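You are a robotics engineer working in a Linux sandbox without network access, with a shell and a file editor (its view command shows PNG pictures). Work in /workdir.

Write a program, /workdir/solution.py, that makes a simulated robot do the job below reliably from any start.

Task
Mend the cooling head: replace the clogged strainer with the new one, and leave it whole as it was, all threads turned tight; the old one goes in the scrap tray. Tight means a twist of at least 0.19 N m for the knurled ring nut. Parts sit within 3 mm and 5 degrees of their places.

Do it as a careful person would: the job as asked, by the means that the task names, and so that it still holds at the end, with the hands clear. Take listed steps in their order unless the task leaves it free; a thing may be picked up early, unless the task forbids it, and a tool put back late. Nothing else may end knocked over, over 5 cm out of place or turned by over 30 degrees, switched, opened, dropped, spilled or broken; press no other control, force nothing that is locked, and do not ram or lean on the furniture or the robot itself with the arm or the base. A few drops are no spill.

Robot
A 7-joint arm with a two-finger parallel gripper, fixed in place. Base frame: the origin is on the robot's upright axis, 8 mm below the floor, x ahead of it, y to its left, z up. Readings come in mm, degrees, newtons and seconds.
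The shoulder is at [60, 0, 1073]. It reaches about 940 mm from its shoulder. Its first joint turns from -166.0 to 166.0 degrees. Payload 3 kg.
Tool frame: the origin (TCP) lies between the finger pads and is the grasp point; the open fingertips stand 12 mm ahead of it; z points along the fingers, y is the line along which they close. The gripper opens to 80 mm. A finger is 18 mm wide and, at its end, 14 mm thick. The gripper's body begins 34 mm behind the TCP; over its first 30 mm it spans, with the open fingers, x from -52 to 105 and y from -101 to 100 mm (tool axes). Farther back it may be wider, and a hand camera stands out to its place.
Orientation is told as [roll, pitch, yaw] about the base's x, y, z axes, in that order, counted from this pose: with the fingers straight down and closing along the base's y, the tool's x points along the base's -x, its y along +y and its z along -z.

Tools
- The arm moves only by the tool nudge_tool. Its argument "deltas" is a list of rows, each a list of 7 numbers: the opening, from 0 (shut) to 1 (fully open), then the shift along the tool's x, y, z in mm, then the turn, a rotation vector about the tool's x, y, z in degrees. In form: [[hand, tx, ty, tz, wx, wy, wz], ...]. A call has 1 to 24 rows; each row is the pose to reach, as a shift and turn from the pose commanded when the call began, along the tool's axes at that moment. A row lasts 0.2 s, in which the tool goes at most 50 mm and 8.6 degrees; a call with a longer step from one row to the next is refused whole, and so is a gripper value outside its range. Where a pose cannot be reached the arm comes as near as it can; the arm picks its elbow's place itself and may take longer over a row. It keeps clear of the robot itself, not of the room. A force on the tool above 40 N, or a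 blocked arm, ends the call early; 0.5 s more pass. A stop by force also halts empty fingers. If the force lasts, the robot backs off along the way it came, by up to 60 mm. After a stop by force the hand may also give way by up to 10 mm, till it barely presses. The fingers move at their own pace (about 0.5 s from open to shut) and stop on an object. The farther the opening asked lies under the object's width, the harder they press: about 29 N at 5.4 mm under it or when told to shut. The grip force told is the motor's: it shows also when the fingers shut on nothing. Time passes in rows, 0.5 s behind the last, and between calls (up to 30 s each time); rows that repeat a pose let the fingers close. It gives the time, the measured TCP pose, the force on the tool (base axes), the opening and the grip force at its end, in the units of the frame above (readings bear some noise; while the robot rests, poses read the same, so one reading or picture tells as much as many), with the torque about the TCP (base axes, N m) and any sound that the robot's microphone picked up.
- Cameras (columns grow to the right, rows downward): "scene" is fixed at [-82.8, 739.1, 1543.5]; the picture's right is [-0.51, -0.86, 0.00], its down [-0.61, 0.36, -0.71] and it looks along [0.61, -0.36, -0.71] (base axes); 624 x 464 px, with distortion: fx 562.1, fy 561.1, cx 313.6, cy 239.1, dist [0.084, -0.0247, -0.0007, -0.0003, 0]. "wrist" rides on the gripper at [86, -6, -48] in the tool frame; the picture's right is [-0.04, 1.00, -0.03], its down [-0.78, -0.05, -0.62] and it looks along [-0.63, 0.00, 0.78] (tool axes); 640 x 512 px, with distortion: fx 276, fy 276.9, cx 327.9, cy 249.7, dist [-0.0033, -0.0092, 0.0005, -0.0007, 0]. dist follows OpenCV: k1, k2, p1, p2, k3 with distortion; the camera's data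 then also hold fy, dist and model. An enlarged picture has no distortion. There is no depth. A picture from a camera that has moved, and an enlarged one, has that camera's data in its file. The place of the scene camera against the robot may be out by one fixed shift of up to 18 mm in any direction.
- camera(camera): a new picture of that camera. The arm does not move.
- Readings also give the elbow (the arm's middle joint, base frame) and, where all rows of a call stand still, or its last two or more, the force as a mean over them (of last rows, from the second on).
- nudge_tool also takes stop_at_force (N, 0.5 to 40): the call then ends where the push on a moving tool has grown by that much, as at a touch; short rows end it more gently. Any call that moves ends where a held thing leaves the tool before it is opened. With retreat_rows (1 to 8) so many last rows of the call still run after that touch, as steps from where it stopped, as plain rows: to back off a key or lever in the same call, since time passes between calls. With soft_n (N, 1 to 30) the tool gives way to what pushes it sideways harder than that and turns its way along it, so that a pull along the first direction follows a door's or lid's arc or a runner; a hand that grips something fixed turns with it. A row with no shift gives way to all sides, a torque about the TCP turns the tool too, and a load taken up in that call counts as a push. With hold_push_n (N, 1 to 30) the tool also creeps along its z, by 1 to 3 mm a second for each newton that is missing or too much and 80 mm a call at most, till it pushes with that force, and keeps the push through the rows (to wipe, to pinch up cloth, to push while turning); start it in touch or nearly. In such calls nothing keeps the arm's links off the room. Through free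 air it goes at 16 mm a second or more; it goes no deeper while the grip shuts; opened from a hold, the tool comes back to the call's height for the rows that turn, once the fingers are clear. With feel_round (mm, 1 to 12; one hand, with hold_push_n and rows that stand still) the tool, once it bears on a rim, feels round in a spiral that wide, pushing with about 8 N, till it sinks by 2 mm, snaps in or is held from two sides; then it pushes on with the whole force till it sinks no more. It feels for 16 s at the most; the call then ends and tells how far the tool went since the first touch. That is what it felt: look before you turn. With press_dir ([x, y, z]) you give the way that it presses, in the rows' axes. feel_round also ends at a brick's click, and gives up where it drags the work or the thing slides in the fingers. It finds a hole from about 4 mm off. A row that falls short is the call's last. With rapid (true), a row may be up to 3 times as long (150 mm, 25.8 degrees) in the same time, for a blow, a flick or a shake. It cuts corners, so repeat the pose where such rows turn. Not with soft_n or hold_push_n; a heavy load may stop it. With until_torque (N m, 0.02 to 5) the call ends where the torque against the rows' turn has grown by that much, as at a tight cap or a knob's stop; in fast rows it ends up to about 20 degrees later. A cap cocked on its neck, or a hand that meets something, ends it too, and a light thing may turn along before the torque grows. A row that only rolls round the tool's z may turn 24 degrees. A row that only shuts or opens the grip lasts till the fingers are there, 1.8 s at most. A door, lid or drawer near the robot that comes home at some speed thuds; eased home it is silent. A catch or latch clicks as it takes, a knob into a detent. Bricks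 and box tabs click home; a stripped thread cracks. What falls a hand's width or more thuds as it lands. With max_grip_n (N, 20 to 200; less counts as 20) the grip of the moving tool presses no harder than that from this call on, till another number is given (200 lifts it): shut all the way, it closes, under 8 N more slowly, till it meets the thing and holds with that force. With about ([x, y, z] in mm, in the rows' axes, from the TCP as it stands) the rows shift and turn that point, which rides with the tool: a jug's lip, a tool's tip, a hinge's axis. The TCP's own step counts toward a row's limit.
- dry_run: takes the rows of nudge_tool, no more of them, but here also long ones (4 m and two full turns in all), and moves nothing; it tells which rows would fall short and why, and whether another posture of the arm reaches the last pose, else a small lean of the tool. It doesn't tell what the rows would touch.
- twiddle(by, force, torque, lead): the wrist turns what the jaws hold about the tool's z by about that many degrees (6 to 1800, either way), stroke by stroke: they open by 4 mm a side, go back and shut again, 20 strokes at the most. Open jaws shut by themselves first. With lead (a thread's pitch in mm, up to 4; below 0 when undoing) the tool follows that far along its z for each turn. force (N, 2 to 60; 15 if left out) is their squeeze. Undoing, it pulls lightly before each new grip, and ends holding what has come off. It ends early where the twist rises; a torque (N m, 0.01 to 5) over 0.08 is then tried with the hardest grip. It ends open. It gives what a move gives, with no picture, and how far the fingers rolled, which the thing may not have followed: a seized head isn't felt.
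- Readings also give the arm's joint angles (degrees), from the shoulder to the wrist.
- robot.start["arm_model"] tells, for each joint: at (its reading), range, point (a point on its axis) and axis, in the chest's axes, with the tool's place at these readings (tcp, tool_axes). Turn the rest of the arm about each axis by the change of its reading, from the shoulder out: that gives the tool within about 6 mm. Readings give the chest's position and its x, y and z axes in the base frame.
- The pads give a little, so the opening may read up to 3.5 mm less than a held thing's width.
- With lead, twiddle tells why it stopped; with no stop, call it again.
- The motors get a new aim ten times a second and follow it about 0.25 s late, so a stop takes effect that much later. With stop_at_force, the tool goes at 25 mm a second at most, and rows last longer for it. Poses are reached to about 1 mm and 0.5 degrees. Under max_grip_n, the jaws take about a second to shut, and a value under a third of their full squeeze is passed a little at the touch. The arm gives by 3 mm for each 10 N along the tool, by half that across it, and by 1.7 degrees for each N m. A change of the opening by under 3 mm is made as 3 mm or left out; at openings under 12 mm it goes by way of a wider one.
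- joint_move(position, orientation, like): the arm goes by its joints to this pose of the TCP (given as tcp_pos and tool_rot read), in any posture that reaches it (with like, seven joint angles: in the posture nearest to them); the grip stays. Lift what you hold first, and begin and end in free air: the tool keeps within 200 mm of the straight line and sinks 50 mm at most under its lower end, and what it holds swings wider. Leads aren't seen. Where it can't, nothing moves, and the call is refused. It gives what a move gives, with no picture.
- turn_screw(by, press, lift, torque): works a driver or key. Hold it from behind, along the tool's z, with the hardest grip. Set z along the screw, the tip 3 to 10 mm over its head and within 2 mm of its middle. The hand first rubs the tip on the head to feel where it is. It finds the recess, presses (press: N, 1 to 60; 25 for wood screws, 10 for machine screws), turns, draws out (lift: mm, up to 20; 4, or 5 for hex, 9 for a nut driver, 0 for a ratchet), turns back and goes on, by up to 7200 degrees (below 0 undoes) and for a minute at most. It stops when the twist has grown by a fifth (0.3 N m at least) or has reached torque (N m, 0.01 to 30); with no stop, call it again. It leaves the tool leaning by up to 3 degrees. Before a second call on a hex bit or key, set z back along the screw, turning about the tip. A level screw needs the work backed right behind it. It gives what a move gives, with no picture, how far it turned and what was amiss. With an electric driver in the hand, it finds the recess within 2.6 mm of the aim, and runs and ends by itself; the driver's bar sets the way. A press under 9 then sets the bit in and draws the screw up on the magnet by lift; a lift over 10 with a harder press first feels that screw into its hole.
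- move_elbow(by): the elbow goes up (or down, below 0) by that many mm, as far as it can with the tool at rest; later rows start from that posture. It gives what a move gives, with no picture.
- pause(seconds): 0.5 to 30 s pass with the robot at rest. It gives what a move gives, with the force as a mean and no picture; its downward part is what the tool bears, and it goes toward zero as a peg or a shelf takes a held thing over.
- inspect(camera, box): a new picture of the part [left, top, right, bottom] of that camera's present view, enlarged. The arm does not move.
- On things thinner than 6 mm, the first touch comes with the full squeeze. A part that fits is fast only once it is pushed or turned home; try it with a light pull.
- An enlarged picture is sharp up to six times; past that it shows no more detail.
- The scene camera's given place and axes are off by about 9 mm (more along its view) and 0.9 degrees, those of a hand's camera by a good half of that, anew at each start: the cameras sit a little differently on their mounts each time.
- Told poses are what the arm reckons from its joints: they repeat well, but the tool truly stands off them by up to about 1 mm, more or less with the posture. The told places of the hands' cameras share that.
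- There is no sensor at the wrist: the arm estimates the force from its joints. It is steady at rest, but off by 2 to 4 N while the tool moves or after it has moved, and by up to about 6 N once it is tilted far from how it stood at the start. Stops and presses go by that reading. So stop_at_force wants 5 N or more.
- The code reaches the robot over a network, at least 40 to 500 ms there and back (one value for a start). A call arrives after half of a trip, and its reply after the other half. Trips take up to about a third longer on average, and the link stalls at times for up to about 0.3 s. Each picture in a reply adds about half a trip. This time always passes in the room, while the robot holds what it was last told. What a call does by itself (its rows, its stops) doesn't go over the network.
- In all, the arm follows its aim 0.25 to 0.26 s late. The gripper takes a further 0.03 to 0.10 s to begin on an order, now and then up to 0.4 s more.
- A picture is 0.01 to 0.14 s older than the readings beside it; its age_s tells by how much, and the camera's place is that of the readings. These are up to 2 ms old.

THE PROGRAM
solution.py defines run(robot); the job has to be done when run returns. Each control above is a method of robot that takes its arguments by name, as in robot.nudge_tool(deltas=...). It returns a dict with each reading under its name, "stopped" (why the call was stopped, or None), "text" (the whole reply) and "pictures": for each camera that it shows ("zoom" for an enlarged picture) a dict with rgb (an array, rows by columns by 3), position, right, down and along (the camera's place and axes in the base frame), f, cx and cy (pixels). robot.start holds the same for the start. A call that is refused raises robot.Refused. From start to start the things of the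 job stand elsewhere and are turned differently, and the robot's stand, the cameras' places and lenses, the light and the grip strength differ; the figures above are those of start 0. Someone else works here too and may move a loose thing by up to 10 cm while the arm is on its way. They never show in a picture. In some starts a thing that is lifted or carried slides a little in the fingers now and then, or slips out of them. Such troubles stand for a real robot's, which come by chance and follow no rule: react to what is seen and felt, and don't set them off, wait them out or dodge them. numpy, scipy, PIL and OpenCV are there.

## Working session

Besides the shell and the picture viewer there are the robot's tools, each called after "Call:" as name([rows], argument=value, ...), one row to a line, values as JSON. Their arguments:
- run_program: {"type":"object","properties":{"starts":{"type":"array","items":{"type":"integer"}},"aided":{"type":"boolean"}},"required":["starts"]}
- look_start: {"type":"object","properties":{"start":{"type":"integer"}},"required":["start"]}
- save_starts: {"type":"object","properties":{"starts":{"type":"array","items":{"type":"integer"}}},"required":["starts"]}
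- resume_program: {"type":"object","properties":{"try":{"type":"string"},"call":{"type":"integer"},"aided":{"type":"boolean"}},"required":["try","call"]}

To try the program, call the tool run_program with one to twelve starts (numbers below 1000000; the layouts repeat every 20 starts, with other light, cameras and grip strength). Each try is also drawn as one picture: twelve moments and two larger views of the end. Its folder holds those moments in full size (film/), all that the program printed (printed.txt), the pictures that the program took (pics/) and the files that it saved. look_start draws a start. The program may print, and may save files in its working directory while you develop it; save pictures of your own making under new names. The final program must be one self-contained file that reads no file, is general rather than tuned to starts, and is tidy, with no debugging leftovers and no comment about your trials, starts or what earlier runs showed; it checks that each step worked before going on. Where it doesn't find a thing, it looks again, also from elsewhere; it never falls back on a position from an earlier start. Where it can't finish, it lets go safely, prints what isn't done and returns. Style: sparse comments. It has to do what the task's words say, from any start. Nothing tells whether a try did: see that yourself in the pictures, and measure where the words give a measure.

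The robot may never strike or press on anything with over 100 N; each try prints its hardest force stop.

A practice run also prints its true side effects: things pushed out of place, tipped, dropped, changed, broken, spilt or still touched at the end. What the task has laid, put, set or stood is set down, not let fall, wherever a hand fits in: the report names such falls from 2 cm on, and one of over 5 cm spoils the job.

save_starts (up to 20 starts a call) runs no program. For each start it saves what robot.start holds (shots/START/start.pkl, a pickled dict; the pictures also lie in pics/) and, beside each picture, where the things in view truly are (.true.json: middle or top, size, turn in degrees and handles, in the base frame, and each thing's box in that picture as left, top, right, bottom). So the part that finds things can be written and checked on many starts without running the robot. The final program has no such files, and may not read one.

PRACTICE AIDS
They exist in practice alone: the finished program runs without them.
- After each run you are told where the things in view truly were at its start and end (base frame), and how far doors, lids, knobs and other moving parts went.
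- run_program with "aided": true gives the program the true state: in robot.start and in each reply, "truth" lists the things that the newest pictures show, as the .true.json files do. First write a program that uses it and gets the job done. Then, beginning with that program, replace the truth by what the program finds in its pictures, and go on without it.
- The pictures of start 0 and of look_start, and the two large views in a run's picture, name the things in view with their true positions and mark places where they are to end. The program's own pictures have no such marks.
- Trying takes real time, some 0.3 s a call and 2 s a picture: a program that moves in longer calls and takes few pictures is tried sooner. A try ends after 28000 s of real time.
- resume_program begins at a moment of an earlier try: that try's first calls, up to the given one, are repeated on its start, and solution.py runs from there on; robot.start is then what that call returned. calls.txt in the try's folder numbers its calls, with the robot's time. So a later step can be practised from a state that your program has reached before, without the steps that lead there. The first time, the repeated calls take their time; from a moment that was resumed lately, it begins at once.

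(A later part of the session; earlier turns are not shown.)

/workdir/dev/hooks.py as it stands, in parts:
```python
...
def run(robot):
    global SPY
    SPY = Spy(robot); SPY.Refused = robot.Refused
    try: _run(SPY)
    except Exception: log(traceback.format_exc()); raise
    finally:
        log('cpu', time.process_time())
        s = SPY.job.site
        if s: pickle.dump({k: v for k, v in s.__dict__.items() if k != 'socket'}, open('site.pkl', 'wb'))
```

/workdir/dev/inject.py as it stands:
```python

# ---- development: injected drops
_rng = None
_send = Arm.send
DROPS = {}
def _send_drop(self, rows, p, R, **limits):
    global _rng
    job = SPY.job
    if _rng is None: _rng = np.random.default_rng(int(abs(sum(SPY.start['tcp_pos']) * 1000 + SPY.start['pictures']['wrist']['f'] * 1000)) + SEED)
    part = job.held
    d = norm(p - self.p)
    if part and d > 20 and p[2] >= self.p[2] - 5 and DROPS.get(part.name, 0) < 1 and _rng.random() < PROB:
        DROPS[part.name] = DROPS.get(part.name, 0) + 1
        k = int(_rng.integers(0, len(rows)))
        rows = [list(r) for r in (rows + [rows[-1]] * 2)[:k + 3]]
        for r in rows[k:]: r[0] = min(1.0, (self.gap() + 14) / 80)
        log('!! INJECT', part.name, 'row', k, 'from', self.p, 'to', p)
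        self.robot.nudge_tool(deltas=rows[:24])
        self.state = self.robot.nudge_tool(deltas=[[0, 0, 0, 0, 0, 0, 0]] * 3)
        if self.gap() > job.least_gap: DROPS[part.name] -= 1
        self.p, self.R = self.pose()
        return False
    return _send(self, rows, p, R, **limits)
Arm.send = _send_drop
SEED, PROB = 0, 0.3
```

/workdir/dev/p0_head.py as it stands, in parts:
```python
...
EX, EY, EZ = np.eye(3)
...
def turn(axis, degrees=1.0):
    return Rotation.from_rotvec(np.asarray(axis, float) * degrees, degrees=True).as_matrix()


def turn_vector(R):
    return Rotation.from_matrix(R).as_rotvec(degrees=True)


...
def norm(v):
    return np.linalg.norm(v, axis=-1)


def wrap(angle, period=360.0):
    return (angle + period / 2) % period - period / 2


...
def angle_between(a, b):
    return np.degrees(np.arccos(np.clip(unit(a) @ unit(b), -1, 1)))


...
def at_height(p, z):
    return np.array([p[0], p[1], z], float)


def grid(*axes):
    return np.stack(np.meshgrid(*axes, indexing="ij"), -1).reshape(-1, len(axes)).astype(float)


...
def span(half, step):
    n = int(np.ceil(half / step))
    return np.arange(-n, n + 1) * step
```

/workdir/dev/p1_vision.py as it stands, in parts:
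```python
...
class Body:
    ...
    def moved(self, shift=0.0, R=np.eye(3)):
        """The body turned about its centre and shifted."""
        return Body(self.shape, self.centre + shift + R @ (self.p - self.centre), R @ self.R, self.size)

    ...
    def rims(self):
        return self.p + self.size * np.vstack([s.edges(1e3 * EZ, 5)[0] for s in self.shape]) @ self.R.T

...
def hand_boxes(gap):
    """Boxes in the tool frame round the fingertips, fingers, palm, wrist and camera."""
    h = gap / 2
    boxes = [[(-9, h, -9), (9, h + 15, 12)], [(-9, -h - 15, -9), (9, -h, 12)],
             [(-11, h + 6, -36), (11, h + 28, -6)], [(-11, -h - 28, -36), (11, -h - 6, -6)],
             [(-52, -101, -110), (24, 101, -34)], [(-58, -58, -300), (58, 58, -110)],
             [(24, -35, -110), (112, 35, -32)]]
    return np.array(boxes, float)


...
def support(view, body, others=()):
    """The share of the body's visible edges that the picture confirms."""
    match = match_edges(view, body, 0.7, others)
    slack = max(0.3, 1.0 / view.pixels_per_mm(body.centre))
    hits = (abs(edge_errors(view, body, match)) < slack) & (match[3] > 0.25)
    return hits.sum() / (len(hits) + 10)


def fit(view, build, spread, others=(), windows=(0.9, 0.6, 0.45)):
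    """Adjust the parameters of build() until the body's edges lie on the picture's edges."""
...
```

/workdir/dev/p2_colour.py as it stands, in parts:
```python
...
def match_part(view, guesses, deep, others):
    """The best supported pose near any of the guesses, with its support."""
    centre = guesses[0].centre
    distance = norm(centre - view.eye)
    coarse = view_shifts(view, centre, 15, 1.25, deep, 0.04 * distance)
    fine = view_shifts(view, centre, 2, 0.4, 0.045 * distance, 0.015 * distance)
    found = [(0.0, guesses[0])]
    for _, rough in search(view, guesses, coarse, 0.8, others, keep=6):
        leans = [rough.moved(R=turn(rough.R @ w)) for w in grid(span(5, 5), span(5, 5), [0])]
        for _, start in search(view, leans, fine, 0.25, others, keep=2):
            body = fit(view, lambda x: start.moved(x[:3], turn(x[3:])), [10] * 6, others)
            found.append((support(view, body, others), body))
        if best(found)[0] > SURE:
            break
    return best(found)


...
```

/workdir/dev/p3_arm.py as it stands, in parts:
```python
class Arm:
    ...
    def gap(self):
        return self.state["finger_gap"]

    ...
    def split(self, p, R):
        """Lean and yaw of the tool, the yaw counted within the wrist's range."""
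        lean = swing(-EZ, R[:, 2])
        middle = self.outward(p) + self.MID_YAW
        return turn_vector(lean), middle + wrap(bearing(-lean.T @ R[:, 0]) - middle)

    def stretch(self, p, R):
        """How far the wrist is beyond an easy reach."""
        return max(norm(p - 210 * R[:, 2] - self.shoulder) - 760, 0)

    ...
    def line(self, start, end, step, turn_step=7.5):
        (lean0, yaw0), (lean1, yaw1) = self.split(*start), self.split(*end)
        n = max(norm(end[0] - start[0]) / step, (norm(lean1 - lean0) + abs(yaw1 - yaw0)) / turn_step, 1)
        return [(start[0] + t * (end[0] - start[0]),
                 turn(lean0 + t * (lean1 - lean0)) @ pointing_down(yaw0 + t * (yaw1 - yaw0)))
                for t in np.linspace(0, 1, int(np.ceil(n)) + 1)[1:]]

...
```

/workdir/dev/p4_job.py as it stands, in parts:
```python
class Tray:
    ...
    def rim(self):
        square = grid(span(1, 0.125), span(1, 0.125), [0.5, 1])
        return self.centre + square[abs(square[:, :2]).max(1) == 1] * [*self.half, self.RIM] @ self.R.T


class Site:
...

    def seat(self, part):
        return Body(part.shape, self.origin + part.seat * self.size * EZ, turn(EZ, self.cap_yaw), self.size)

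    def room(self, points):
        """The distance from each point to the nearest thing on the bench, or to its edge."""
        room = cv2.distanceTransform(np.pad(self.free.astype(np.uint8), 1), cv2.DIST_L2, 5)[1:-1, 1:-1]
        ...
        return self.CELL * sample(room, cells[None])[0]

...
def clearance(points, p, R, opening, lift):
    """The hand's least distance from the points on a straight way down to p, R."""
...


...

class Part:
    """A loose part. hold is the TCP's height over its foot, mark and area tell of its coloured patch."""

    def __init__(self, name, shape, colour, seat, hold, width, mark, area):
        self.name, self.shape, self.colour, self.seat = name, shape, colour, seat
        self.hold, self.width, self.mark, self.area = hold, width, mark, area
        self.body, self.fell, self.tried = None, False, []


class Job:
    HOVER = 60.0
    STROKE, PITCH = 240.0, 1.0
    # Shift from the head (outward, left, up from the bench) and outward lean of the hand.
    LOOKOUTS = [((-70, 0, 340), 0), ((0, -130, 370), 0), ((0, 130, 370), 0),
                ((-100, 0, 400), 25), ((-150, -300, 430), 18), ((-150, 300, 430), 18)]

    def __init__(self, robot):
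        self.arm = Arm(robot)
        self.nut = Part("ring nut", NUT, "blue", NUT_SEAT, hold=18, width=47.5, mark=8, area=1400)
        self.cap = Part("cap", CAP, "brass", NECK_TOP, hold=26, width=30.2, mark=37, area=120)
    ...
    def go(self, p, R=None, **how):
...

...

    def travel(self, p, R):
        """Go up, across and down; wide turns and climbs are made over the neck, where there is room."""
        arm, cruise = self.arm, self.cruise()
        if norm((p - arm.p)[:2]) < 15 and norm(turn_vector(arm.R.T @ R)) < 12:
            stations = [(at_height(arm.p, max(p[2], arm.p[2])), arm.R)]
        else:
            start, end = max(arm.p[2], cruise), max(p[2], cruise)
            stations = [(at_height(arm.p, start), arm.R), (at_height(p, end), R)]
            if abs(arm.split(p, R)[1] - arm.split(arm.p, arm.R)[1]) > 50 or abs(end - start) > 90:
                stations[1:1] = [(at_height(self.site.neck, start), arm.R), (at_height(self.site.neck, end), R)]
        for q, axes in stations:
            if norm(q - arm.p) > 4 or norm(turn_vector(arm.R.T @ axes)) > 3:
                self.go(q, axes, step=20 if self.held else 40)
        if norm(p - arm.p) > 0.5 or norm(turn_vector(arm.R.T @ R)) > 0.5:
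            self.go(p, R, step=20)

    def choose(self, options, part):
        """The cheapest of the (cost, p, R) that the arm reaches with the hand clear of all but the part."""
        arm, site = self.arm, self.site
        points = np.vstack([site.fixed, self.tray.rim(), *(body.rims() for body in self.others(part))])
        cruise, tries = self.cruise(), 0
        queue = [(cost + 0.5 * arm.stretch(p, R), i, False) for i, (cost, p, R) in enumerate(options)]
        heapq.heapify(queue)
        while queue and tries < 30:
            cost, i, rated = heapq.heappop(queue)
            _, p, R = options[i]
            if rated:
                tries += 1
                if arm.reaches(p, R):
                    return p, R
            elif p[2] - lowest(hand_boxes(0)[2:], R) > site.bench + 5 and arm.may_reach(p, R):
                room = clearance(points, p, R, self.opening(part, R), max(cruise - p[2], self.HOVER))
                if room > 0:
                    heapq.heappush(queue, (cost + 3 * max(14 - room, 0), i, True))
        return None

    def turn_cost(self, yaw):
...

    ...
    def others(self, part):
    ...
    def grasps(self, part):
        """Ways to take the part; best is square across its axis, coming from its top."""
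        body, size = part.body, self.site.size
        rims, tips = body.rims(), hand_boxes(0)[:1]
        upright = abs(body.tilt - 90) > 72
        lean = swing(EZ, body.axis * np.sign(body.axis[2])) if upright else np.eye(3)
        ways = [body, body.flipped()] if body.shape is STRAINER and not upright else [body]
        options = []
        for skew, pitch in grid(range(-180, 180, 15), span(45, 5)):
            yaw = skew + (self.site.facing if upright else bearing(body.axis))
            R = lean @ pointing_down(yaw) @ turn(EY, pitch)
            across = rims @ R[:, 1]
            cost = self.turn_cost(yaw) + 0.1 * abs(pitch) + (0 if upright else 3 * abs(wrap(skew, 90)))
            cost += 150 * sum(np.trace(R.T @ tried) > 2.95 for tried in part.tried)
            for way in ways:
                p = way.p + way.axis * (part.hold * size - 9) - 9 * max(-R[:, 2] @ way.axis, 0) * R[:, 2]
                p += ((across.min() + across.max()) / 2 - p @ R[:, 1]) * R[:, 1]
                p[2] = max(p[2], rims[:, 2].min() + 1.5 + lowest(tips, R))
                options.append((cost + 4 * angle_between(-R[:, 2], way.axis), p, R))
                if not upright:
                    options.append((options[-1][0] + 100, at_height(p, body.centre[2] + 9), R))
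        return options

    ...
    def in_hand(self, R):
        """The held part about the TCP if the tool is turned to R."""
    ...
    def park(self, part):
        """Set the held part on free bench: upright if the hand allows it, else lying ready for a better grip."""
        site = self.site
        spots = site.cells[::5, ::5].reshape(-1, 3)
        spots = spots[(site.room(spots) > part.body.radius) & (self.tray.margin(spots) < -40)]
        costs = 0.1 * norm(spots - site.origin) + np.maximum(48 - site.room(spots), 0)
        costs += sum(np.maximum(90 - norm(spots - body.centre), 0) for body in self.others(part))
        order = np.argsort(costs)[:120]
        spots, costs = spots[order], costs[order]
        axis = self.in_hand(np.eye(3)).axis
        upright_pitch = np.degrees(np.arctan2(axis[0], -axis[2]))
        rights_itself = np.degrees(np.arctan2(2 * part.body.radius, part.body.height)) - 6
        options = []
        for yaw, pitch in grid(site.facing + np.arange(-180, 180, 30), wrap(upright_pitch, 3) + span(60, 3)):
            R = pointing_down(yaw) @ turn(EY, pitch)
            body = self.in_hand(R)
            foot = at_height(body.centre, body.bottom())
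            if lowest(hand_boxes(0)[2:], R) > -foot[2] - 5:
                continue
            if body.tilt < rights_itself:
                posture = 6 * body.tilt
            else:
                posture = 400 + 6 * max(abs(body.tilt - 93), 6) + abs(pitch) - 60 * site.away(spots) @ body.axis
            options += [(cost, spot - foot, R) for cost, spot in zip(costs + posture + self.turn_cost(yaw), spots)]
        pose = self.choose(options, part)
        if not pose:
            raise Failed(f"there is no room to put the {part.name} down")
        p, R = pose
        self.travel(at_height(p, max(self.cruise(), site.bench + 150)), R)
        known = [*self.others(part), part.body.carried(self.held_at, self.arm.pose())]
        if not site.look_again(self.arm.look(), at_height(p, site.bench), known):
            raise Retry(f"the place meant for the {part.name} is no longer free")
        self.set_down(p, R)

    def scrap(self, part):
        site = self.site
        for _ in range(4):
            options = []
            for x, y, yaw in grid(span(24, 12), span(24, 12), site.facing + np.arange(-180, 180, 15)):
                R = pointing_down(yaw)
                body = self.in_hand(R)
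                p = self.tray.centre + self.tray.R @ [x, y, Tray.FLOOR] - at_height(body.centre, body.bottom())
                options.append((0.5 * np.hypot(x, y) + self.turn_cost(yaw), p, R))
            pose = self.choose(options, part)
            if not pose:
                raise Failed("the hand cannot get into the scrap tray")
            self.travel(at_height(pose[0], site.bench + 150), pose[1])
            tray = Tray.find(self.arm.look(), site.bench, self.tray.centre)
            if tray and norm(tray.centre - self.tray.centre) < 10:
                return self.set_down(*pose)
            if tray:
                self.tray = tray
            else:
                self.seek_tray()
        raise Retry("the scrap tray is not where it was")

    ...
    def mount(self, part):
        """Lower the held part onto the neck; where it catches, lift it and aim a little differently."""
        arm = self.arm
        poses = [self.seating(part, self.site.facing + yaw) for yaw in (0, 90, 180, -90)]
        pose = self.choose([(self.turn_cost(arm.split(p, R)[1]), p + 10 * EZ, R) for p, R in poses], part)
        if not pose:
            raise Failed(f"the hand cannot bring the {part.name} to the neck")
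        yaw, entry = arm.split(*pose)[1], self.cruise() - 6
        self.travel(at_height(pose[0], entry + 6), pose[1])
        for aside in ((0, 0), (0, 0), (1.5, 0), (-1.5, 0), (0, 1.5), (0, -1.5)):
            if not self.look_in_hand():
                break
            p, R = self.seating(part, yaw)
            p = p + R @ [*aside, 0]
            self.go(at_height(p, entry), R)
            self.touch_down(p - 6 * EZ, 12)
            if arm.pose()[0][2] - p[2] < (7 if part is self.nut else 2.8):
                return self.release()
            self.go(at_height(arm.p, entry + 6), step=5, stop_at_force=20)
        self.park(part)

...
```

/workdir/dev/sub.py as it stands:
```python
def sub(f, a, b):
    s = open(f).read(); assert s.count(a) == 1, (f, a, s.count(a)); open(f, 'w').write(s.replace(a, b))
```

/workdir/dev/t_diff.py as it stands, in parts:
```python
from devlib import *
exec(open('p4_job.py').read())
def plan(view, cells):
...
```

```bash
cd /workdir; sed -i "s/if k != 'socket'/if k not in ('socket', 'first_view')/" dev/hooks.py; cat > dev/after <<'E'
#!/bin/bash
# after RUN KEY NAME N : events for one part after its injected drop
W=400 /workdir/dev/lg $1 '^> (match_[a-z]* 0\.(6[4-9]|[7-9])|choose|look_in)| pic .*(look_at|overv)|!!|release/|grip/' | grep -A${4:-12} -m1 "INJECT $3" | sed -E "s/\[\(.*\($2 ([^)]*)\).*/\1/; s/\[\($2 ([^)]*)\).*/\1/; s/\[\(.*//; s/\([0-9.]+s\)//; s/\/jaws\/_send_drop//; s/ F \[.*\] gap/ gap/" | cut -c1-150
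E
chmod +x dev/after; echo == 0; dev/after 016_start0 knurl ring 8; echo == 19; dev/after 016_start19 water cap 5; echo == 12; dev/after 016_start12 knurl ring 14; echo == 8;  dev/after 016_start8 knurl ring 40
```

```text
== 0
!! INJECT ring nut row 1 from [650.4 318.14 888.38] to [549.83 287.6 888.34]
!! Trying again: the ring nut slipped out of the fingers.
 #87 pic 21 locate/seek/overviews/look [271 351 15] 168 180
 #90 pic 22 locate/seek/overviews/look [271 351 15] 168 180
 #99 pic 29 locate/seek/overviews/look [271 351 15] 168 180
> match_part 0.68 <[1020.57 283.52 814.04] bot 793.0 tilt 42.0 yaw -61.9> 
 #108 pic 36 locate/seek/overviews/look [271 351 15] 168 180
 #113 pic 39 locate/seek/overviews/look [271 351 15] 168 180
 #118 pic 42 locate/seek/overviews/look [271 351 15] 168 180
== 19
!! INJECT cap row 11 from [709.68 146.68 859.66] to [519.76 286.63 874.19]
!! Trying again: the cap slipped out of the fingers.
 #124 pic 30 locate/seek/overviews/look [772 -121 20] 2 96
 #129 pic 33 locate/seek/overviews/look [772 -121 20] 2 96
 #138 pic 40 locate/seek/overviews/look [772 -121 20] 2 96
 #147 pic 47 locate/seek/overviews/look [772 -121 20] 2 96
== 12
!! INJECT ring nut row 4 from [ 507.62 -255.04 888.6 ] to [ 616.22 -216.13 888.67]
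!! Trying again: the ring nut slipped out of the fingers.
> choose [ 617.1 -216.14 810.32] [ 0. 0. -9.] 
 #268 pic 52 locate/look_at/zoom [2332 736 8] 123 0
 #273 pic 53 locate/seek/overviews/look [2332 736 8] 123 0
> match_part 0.77 <[ 997.28 -516.7 770.89] bot 751.4 tilt 30.1 yaw -44.7> 
 #278 pic 56 locate/seek/overviews/look [2332 736 8] 123 0
> match_part 0.69 <[1036.58 -527.45 755.23] bot 733.9 tilt 143.3 yaw -59.3> 
> choose None 
> choose None 
 #287 pic 63 locate/seek/overviews/look [2332 736 8] 123 0
> match_part 0.81 <[1073.85 -579.17 689.11] bot 669.0 tilt 32.0 yaw -46.8> 
> match_part 0.69 <[ 505.98 -457.34 743.79] bot 719.0 tilt 127.0 yaw -110.3> 
> choose [ 505.91 -456.91 743.03] [ 0. 35. -19.2] 
 #297 pic 67 locate/look_at/zoom [2332 736 8] 123 0
== 8
!! INJECT ring nut row 5 from [659.17 273.55 880.71] to [618.56 392.92 880.59]
!! Trying again: the ring nut slipped out of the fingers.
> choose [618.85 393.38 803.89] [ 0. 0. 47.8] 
 #309 pic 58 locate/look_at/zoom [725 254 728] -30 180
> match_part 0.64 <[619.92 398.31 782.48] bot 759.8 tilt 49.9 yaw -84.5> 
> choose None 
> choose [620.57 390.88 839.76] [ 0. -45. 94.9] 
 #313 pic 59 locate/look_at/zoom [725 254 728] -30 180
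 #317 pic 60 locate/seek/overviews/look [725 254 728] -30 180
> match_part 0.64 <[725.94 254.43 726.9 ] bot 719.3 tilt 0.4 yaw 0.6> 
> choose [725.69 254.5 737.69] [ 0. 0. 47.8] 
 #324 pic 62 locate/look_at/zoom [725 254 728] -30 180
> match_part 0.81 <[724.56 253.41 728.11] bot 720.6 tilt 179.9 yaw 176.9> 
> choose [724.63 253.41 737.13] [-0. 35. 92.8] 
 #329 pic 63 locate/look_at/zoom [725 254 728] -30 180
> match_level 0.65 <[725. 253.69 728.11] bot 720.6 tilt 180.0 yaw 175.6> 
!! Trying again: the arm was stopped on its way.
 #337 pic 64 locate/seek/overviews/look [725 254 728] -30 180
> match_part 0.64 <[725.62 254.36 727.52] bot 719.9 tilt 0.4 yaw -2.3> 
> match_part 0.65 <[1046.63 491.32 793.88] bot 774.6 tilt 145.6 yaw -34.6> 
> match_part 0.81 <[1044.47 486.76 793.28] bot 773.6 tilt 144.0 yaw -25.5> 
 #342 pic 67 locate/seek/overviews/look [725 254 728] -30 180
> match_part 0.75 <[726.03 254.98 725.86] bot 718.3 tilt 179.7 yaw -174.7> 
> choose [725.68 254.95 736.17] [ 0. 40. 152.8] 
 #349 pic 69 locate/look_at/zoom [725 254 728] -30 180
> match_level 0.74 <[724.51 254.16 727.16] bot 719.7 tilt 180.0 yaw -174.7> 
 #352 pick/grip t 618.7 p [724.5 253.5 736.4] rot [-0.1 40.1 152.6] gap 47.1 43.0 
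> match_held 0.75 <[725.2 254.08 752.89] bot 745.4 tilt 179.9 yaw -174.7> 
> look_in_hand False 
> choose [643.89 237.88 747.12] [ 0. -25.8 -42.2] 
 #364 park/set_down/release t 645.2 p [644 238.3 749] rot [-0.3 -25.8 -42.2] gap 58.3 0.0 
> choose [650.2 232.49 745.94] [ 0. 30. -42.3] 
 #369 pic 72 locate/look_at/zoom []
> match_part 0.77 <[671.68 232.35 728.01] bot 720.4 tilt 179.8 yaw 179.9> 
> choose [671.67 232.36 737.02] [ 0. 40. -162.2] 
 #377 pic 73 locate/look_at/zoom []
> match_level 0.76 <[671.37 232.75 728.01] bot 720.5 tilt 180.0 yaw 179.4> 
> match_part 0.65 <[670.7 232.68 727.51] bot 718.6 tilt 176.5 yaw 179.5> 
> match_part 0.64 <[671.27 232.84 728.19] bot 720.3 tilt 1.1 yaw 0.5> 
 #380 pick/grip t 684.2 p [671.5 232.8 737.2] rot [-0.2 40.1 -162.3] gap 47.1 42.7 
> match_held 0.68 <[671.77 233.31 753.76] bot 745.7 tilt 178.7 yaw 179.6> 
```

```bash
cd /workdir; W=330 dev/lg 016_start8 -B1 'arm was stopped' | tail -2 | head -1 | sed 's/F \[.*gap//'; W=200 dev/lg 016_start8 -B8 'cannot get' | grep -v pic | cut -c1-170; cd dev; python3 - <<'E'
from sub import sub
f='p4_job.py'
a=open(f).read(); i=a.index('    def travel(self'); j=a.index('    def choose(self')
a=a[:i]+'''    def obstacles(self, part):
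        return np.vstack([self.site.fixed, self.tray.rim(), *(body.rims() for body in self.others(part))])

    def high_route(self, p, R):
        """Up and across; wide turns and climbs are made over the neck, where there is room."""
        arm, cruise = self.arm, self.cruise()
        start, end = max(arm.p[2], cruise), max(p[2], cruise)
        stations = [(at_height(arm.p, start), arm.R), (at_height(p, end), R)]
        if abs(arm.split(p, R)[1] - arm.split(arm.p, arm.R)[1]) > 50 or abs(end - start) > 90:
            stations[1:1] = [(at_height(self.site.neck, start), arm.R), (at_height(self.site.neck, end), R)]
        return stations

    def low_route(self, p, R):
        """Keep a held part low, and take it on and off the head at the free end, away from the bench's edge."""
        arm, site, cruise = self.arm, self.site, self.cruise()
        over_neck, before, after = at_height(site.neck, cruise), [], []
        way = [(arm.p, arm.R), (p, R)]
        if norm((arm.p - site.neck)[:2]) < 15:
            before = [(at_height(arm.p, cruise), arm.R), (over_neck, R)]
            way = [(q, R) for q in site.way_round(p)]
        elif norm((p - site.neck)[:2]) < 15:
            after = [(over_neck, arm.R), (at_height(p, cruise), R)]
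            way = [(q, arm.R) for q in site.way_round(arm.p)[::-1]]
        poses = way[:1] + [pose for leg in zip(way, way[1:]) for pose in arm.line(*leg, 15)]
        points = self.obstacles(self.held)
        for level in np.arange(site.bench + self.LOW, cruise + 1, 8):
            lifted = [(at_height(q, level), axes) for q, axes in poses]
            if all(arm.stretch(*pose) < 30 and norm(points - pose[0]).min() > 44
                   and clearance(points, *pose, arm.gap(), cruise - level) > 10 for pose in lifted):
                rise = [[(at_height(q, cruise), axes)] for q, axes in (way[0], way[-1])]
                way = [(at_height(q, level), axes) for q, axes in way]
                return (before and before + rise[0]) + way + (after and rise[1] + after)
        return self.high_route(p, R)

    def travel(self, p, R):
        arm = self.arm
        if norm((p - arm.p)[:2]) < 15 and norm(turn_vector(arm.R.T @ R)) < 12:
            stations = [(at_height(arm.p, max(p[2], arm.p[2])), arm.R)]
        else:
            stations = self.low_route(p, R) if self.held else self.high_route(p, R)
        for q, axes in stations:
            if norm(q - arm.p) > 4 or norm(turn_vector(arm.R.T @ axes)) > 3:
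                self.go(q, axes, step=18 if self.held else 40)
        if norm(p - arm.p) > 0.5 or norm(turn_vector(arm.R.T @ R)) > 0.5:
            self.go(p, R, step=18)

'''+a[j:]
open(f,'w').write(a)
sub(f, '''        arm, site = self.arm, self.site
        points = np.vstack([site.fixed, self.tray.rim(), *(body.rims() for body in self.others(part))])
''', '''        arm, site, points = self.arm, self.site, self.obstacles(part)
''')
sub(f, '    HOVER = 60.0\n', '    HOVER, LOW = 60.0, 82.0\n')
sub(f, 'self.travel(at_height(p, max(self.cruise(), site.bench + 150)), R)', 'self.travel(at_height(p, site.bench + self.LOW), R)')
sub(f, 'self.travel(at_height(pose[0], site.bench + 150), pose[1])', 'self.travel(at_height(pose[0], site.bench + self.LOW + 15), pose[1])')
sub(f, '''    def seat(self, part):''', '''    def way_round(self, point):
        """From beyond the head's free end to the point."""
        x, y, _ = (point - self.origin) @ self.R
        corner = [[70, 70 * np.sign(y), 0]] if x < 50 else []
        return [*(self.origin + np.array([[88, 0, 0], *corner]) @ self.R.T), at_height(point, self.bench)]

    def seat(self, part):''')
sub('p1_vision.py', '[(24, -35, -110), (112, 35, -32)]', '[(24, -35, -110), (106, 35, -33.5)]')
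sub(f, '> site.bench + 5 and arm.may_reach', '> site.bench + 3 and arm.may_reach')
sub(f, '> -foot[2] - 5:', '> -foot[2] - 3.5:')
sub(f, 'wrap(upright_pitch, 3) + span(60, 3)', 'wrap(upright_pitch, 2) + span(60, 2)')
sub(f, 'grid(range(-180, 180, 15), span(45, 5))', 'grid(range(-180, 180, 15), span(44, 4))')
sub(f, '''                options.append((cost + 4 * angle_between(-R[:, 2], way.axis), p, R))
''', '''                axis = way.axis @ R
                options.append((cost + 4 * angle_between(axis, -EZ) + 12 * least_lean(axis), p, R))
''')
sub(f, '''class Part:''', '''def upright_pitch(axis):
    """The hand's pitch that makes this axis, given in the tool frame, most nearly upright."""
    return np.degrees(np.arctan2(axis[0], -axis[2]))


def least_lean(axis):
    """How much a held part still leans when the hand is pitched as far as it can be near the bench."""
    return angle_between(turn(EY, np.clip(upright_pitch(axis), -28, 55)) @ axis, -EZ)


class Part:''')
sub(f, '''        axis = self.in_hand(np.eye(3)).axis
        upright_pitch = np.degrees(np.arctan2(axis[0], -axis[2]))
''', '''        pitches = wrap(upright_pitch(self.in_hand(np.eye(3)).axis), 2) + span(60, 2)
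''')
sub(f, 'wrap(upright_pitch, 2) + span(60, 2)', 'pitches')
sub(f, '''        pose = self.choose([(self.turn_cost(arm.split(p, R)[1]), p + 10 * EZ, R) for p, R in poses], part)
''', '''        turned = [part is self.cap and abs(wrap(self.in_hand(R).yaw - self.site.cap_yaw)) > 90 for _, R in poses]
        pose = self.choose([(self.turn_cost(arm.split(p, R)[1]) + 100 * round_about, p + 10 * EZ, R)
                            for (p, R), round_about in zip(poses, turned)], part)
''')
sub('p2_colour.py', '''            body = fit(view, lambda x: start.moved(x[:3], turn(x[3:])), [10] * 6, others)
            found.append((support(view, body, others), body))
''', '''            body = fit(view, lambda x: start.moved(x[:3], turn(x[3:])), [10] * 6, others)
            leaning = abs(wrap(body.tilt, 90)) > 12
            found.append((support(view, body, others) - 0.05 * leaning, body))
''')
sub('inject.py', 'd > 20 and p[2] >= self.p[2] - 5 and', "d > 20 and limits.get('stop_at_force', 99) > 12 and")
sub('inject.py', 'SEED, PROB = 0, 0.3', 'SEED, PROB = 0, 0.0')
E
./build hooks.py
```

```text
 #331 pick/_send_drop t 556.5 p [726.2 254.6 760.9] rot [-0.7 34.8 92.4]  57.0 0.3 ["stopped in row 2: the force on the tool changed by as much as was asked; the commanded pose now lies on the rows line as far along as the tool got"]
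 #437 locate/travel/_send_drop t 913.6 p [580 423.2 872.4] rot [0.1 44.7 137.8] F [0.1 -1.2 -0.2] gap 57.4 0.1 
> match_level 0.69 <[584.85 419.13 757.27] bot 733.4 tilt 84.2 yaw -173.7> (0.1s)
> match_part 0.70 <[584.97 419.06 757.59] bot 733.7 tilt 84.5 yaw -158.9> (0.9s)
> match_part 0.27 <[587.11 415.4 810.68] bot 802.4 tilt 2.0 yaw -7.3> (1.3s)
> match_part 0.70 <[584.9 418.91 758.1 ] bot 734.3 tilt 95.5 yaw 132.0> (3.6s)
> match_part 0.49 <[589.5 398.29 765.76] bot 741.4 tilt 104.8 yaw 141.6> (7.1s)
> seated False (0.0s)
!! Stopped: the hand cannot get at the ring nut. Not done: refit the cap and tighten the ring nut.
```

Call:
run_program(starts=[5,13,19], aided=true)

```text
start 5: the program ran to its end; ended at 468 s after 329 calls; force stops 0; side effects: none; picture: runs/017_start5/film.png
truly, at the start (base frame, mm): new strainer middle [244.0, 766.0, 745.0], turned 152.0 degrees; water cap middle [165.0, 699.0, 826.0], turned 0.0 degrees; knurled ring nut middle [165.0, 699.0, 806.0], turned 0.0 degrees; scrap tray top [320.0, 646.0, 733.0], turned 154.0 degrees
truly, at the end (base frame, mm): water cap middle [165.0, 700.0, 826.0], turned 0.0 degrees; knurled ring nut middle [165.0, 699.0, 806.0], turned 5.0 degrees; clogged strainer middle [321.0, 647.0, 749.0], turned 0.0 degrees; scrap tray top [320.0, 646.0, 733.0], turned 154.0 degrees; scrap tray middle [320.0, 646.0, 743.0], turned 154.0 degrees; brown mailer tuck flap middle [220.0, 834.0, 731.0], turned to -0.0 degrees (shut 90.0, open 0.0); brown mailer right lid wing middle [106.0, 880.0, 731.0], turned to 0.0 degrees (shut 90.0, open 0.0)
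truly, parts that move: brown mailer tuck flap turns from 90 (shut) to 0 (open) degrees: -0 at the start, -0 to -0 on the way, -0 at the end; brown mailer right lid wing turns from 90 (shut) to 0 (open) degrees: 0 at the start, 0 to 0 on the way, 0 at the end; brown mailer lid turns from 90 (shut) to 0 (open) degrees: -0 at the start, -0 to -0 on the way, -0 at the end; brown mailer left lid wing turns from 90 (shut) to 0 (open) degrees: 0 at the start, 0 to 0 on the way, 0 at the end; brown mailer right back ear turns from 90 (shut) to 0 (open) degrees: 0 at the start, 0 to 0 on the way, 0 at the end; brown mailer back wall turns from 90 (shut) to 0 (open) degrees: -0 at the start, -0 to -0 on the way, -0 at the end; brown mailer left back ear turns from 90 (shut) to 0 (open) degrees: 0 at the start, 0 to 0 on the way, 0 at the end; brown mailer right outer wall turns from 90 (shut) to 0 (open) degrees: -0 at the start, -0 to -0 on the way, -0 at the end
Trying again: the cap slipped out of the fingers.
Done: the new strainer is in, the head is closed and tight, the old strainer is in the tray.

start 13: the program ran to its end; ended at 462 s after 321 calls; force stops 0; side effects: none; picture: runs/017_start13/film.png
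truly, at the start (base frame, mm): new strainer middle [397.0, -484.0, 728.0], turned 126.0 degrees; water cap middle [441.0, -431.0, 811.0], turned -127.0 degrees; knurled ring nut middle [441.0, -431.0, 791.0], turned -127.0 degrees; scrap tray top [298.0, -620.0, 716.0], turned -129.0 degrees; scrap tray middle [298.0, -620.0, 725.0], turned -129.0 degrees
truly, at the end (base frame, mm): water cap middle [441.0, -431.0, 811.0], turned -127.0 degrees; knurled ring nut middle [441.0, -431.0, 791.0], turned -100.0 degrees; clogged strainer middle [299.0, -621.0, 732.0], turned -119.0 degrees; scrap tray top [298.0, -621.0, 716.0], turned -129.0 degrees; scrap tray middle [298.0, -621.0, 725.0], turned -129.0 degrees; brown mailer tuck flap middle [557.0, -575.0, 713.0], turned to -0.0 degrees (shut 90.0, open 0.0)
truly, parts that move: brown mailer tuck flap turns from 90 (shut) to 0 (open) degrees: -0 at the start, -0 to -0 on the way, -0 at the end; brown mailer right lid wing turns from 90 (shut) to 0 (open) degrees: 0 at the start, 0 to 0 on the way, 0 at the end; brown mailer lid turns from 90 (shut) to 0 (open) degrees: -0 at the start, -0 to -0 on the way, -0 at the end; brown mailer left lid wing turns from 90 (shut) to 0 (open) degrees: 0 at the start, 0 to 0 on the way, 0 at the end; brown mailer right back ear turns from 90 (shut) to 0 (open) degrees: 0 at the start, 0 to 0 on the way, 0 at the end; brown mailer back wall turns from 90 (shut) to 0 (open) degrees: -0 at the start, -0 to -0 on the way, -0 at the end; brown mailer left back ear turns from 90 (shut) to 0 (open) degrees: 0 at the start, 0 to 0 on the way, 0 at the end; brown mailer right outer wall turns from 90 (shut) to 0 (open) degrees: -0 at the start, -0 to -0 on the way, -0 at the end
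Trying again: the new strainer slipped out of the fingers.
Done: the new strainer is in, the head is closed and tight, the old strainer is in the tray.

start 19: the program ran to its end; ended at 779 s after 461 calls; force stops 0; side effects: none; picture: runs/017_start19/film.png
truly, at the start (base frame, mm): new strainer middle [819.0, -46.0, 739.0], turned 128.0 degrees; water cap middle [710.0, 147.0, 817.0], turned -60.0 degrees; knurled ring nut middle [710.0, 147.0, 798.0], turned -60.0 degrees; scrap tray top [716.0, 3.0, 728.0], turned 24.0 degrees
truly, at the end (base frame, mm): water cap middle [709.0, 147.0, 817.0], turned -60.0 degrees; knurled ring nut middle [710.0, 147.0, 798.0], turned -13.0 degrees; clogged strainer middle [715.0, 3.0, 743.0], turned -44.0 degrees; scrap tray top [716.0, 3.0, 728.0], turned 24.0 degrees; scrap tray middle [716.0, 3.0, 738.0], turned 24.0 degrees; brown mailer tuck flap middle [811.0, 216.0, 726.0], turned to -0.0 degrees (shut 90.0, open 0.0)
truly, parts that move: brown mailer tuck flap turns from 90 (shut) to 0 (open) degrees: -0 at the start, -0 to -0 on the way, -0 at the end; brown mailer lid turns from 90 (shut) to 0 (open) degrees: -0 at the start, -0 to -0 on the way, -0 at the end; brown mailer left lid wing turns from 90 (shut) to 0 (open) degrees: 0 at the start, 0 to 0 on the way, 0 at the end; brown mailer right lid wing turns from 90 (shut) to 0 (open) degrees: 0 at the start, 0 to 0 on the way, 0 at the end; brown mailer back wall turns from 90 (shut) to 0 (open) degrees: -0 at the start, -0 to -0 on the way, -0 at the end; brown mailer left back ear turns from 90 (shut) to 0 (open) degrees: 0 at the start, 0 to 0 on the way, 0 at the end; brown mailer right back ear turns from 90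 (shut) to 0 (open) degrees: 0 at the start, 0 to 0 on the way, 0 at the end; brown mailer left outer wall turns from 90 (shut) to 0 (open) degrees: -0 at the start, -0 to -0 on the way, -0 at the end
Done: the new strainer is in, the head is closed and tight, the old strainer is in the tray.
```

```bash
cd /workdir && ls && ls dev && ls -d runs/* 2>/dev/null | tail -20; wc -l dev/p*.py solution.py
```

```text
__pycache__
dev
pics
runs
shots
solution.py
start0
after
aided1.py
aided2.py
base.py
build
devlib.py
drops.py
hooks.py
inject.py
lg
mont.py
p0_head.py
p1_vision.py
p2_colour.py
p3_arm.py
p4_job.py
p4_job_v1.py
pk.py
q.json
shapes0.py
sub.py
t1.py
t2.py
t3.py
t4.py
t_cal.py
t_diff.py
t_fit.py
t_mc.py
t_nut.py
t_nut2.py
t_site.py
tq.py
runs/014_start3
runs/014_start6
runs/014_start9
runs/015_start0
runs/015_start1
runs/015_start12
runs/015_start19
runs/015_start2
runs/015_start4
runs/015_start5
runs/015_start6
runs/016_start0
runs/016_start10
runs/016_start12
runs/016_start19
runs/016_start7
runs/016_start8
runs/017_start13
runs/017_start19
runs/017_start5
    79 dev/p0_head.py
   275 dev/p1_vision.py
   173 dev/p2_colour.py
   118 dev/p3_arm.py
   789 dev/p4_job.py
   702 dev/p4_job_v1.py
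    21 dev/pk.py
  1493 solution.py
  3650 total
```

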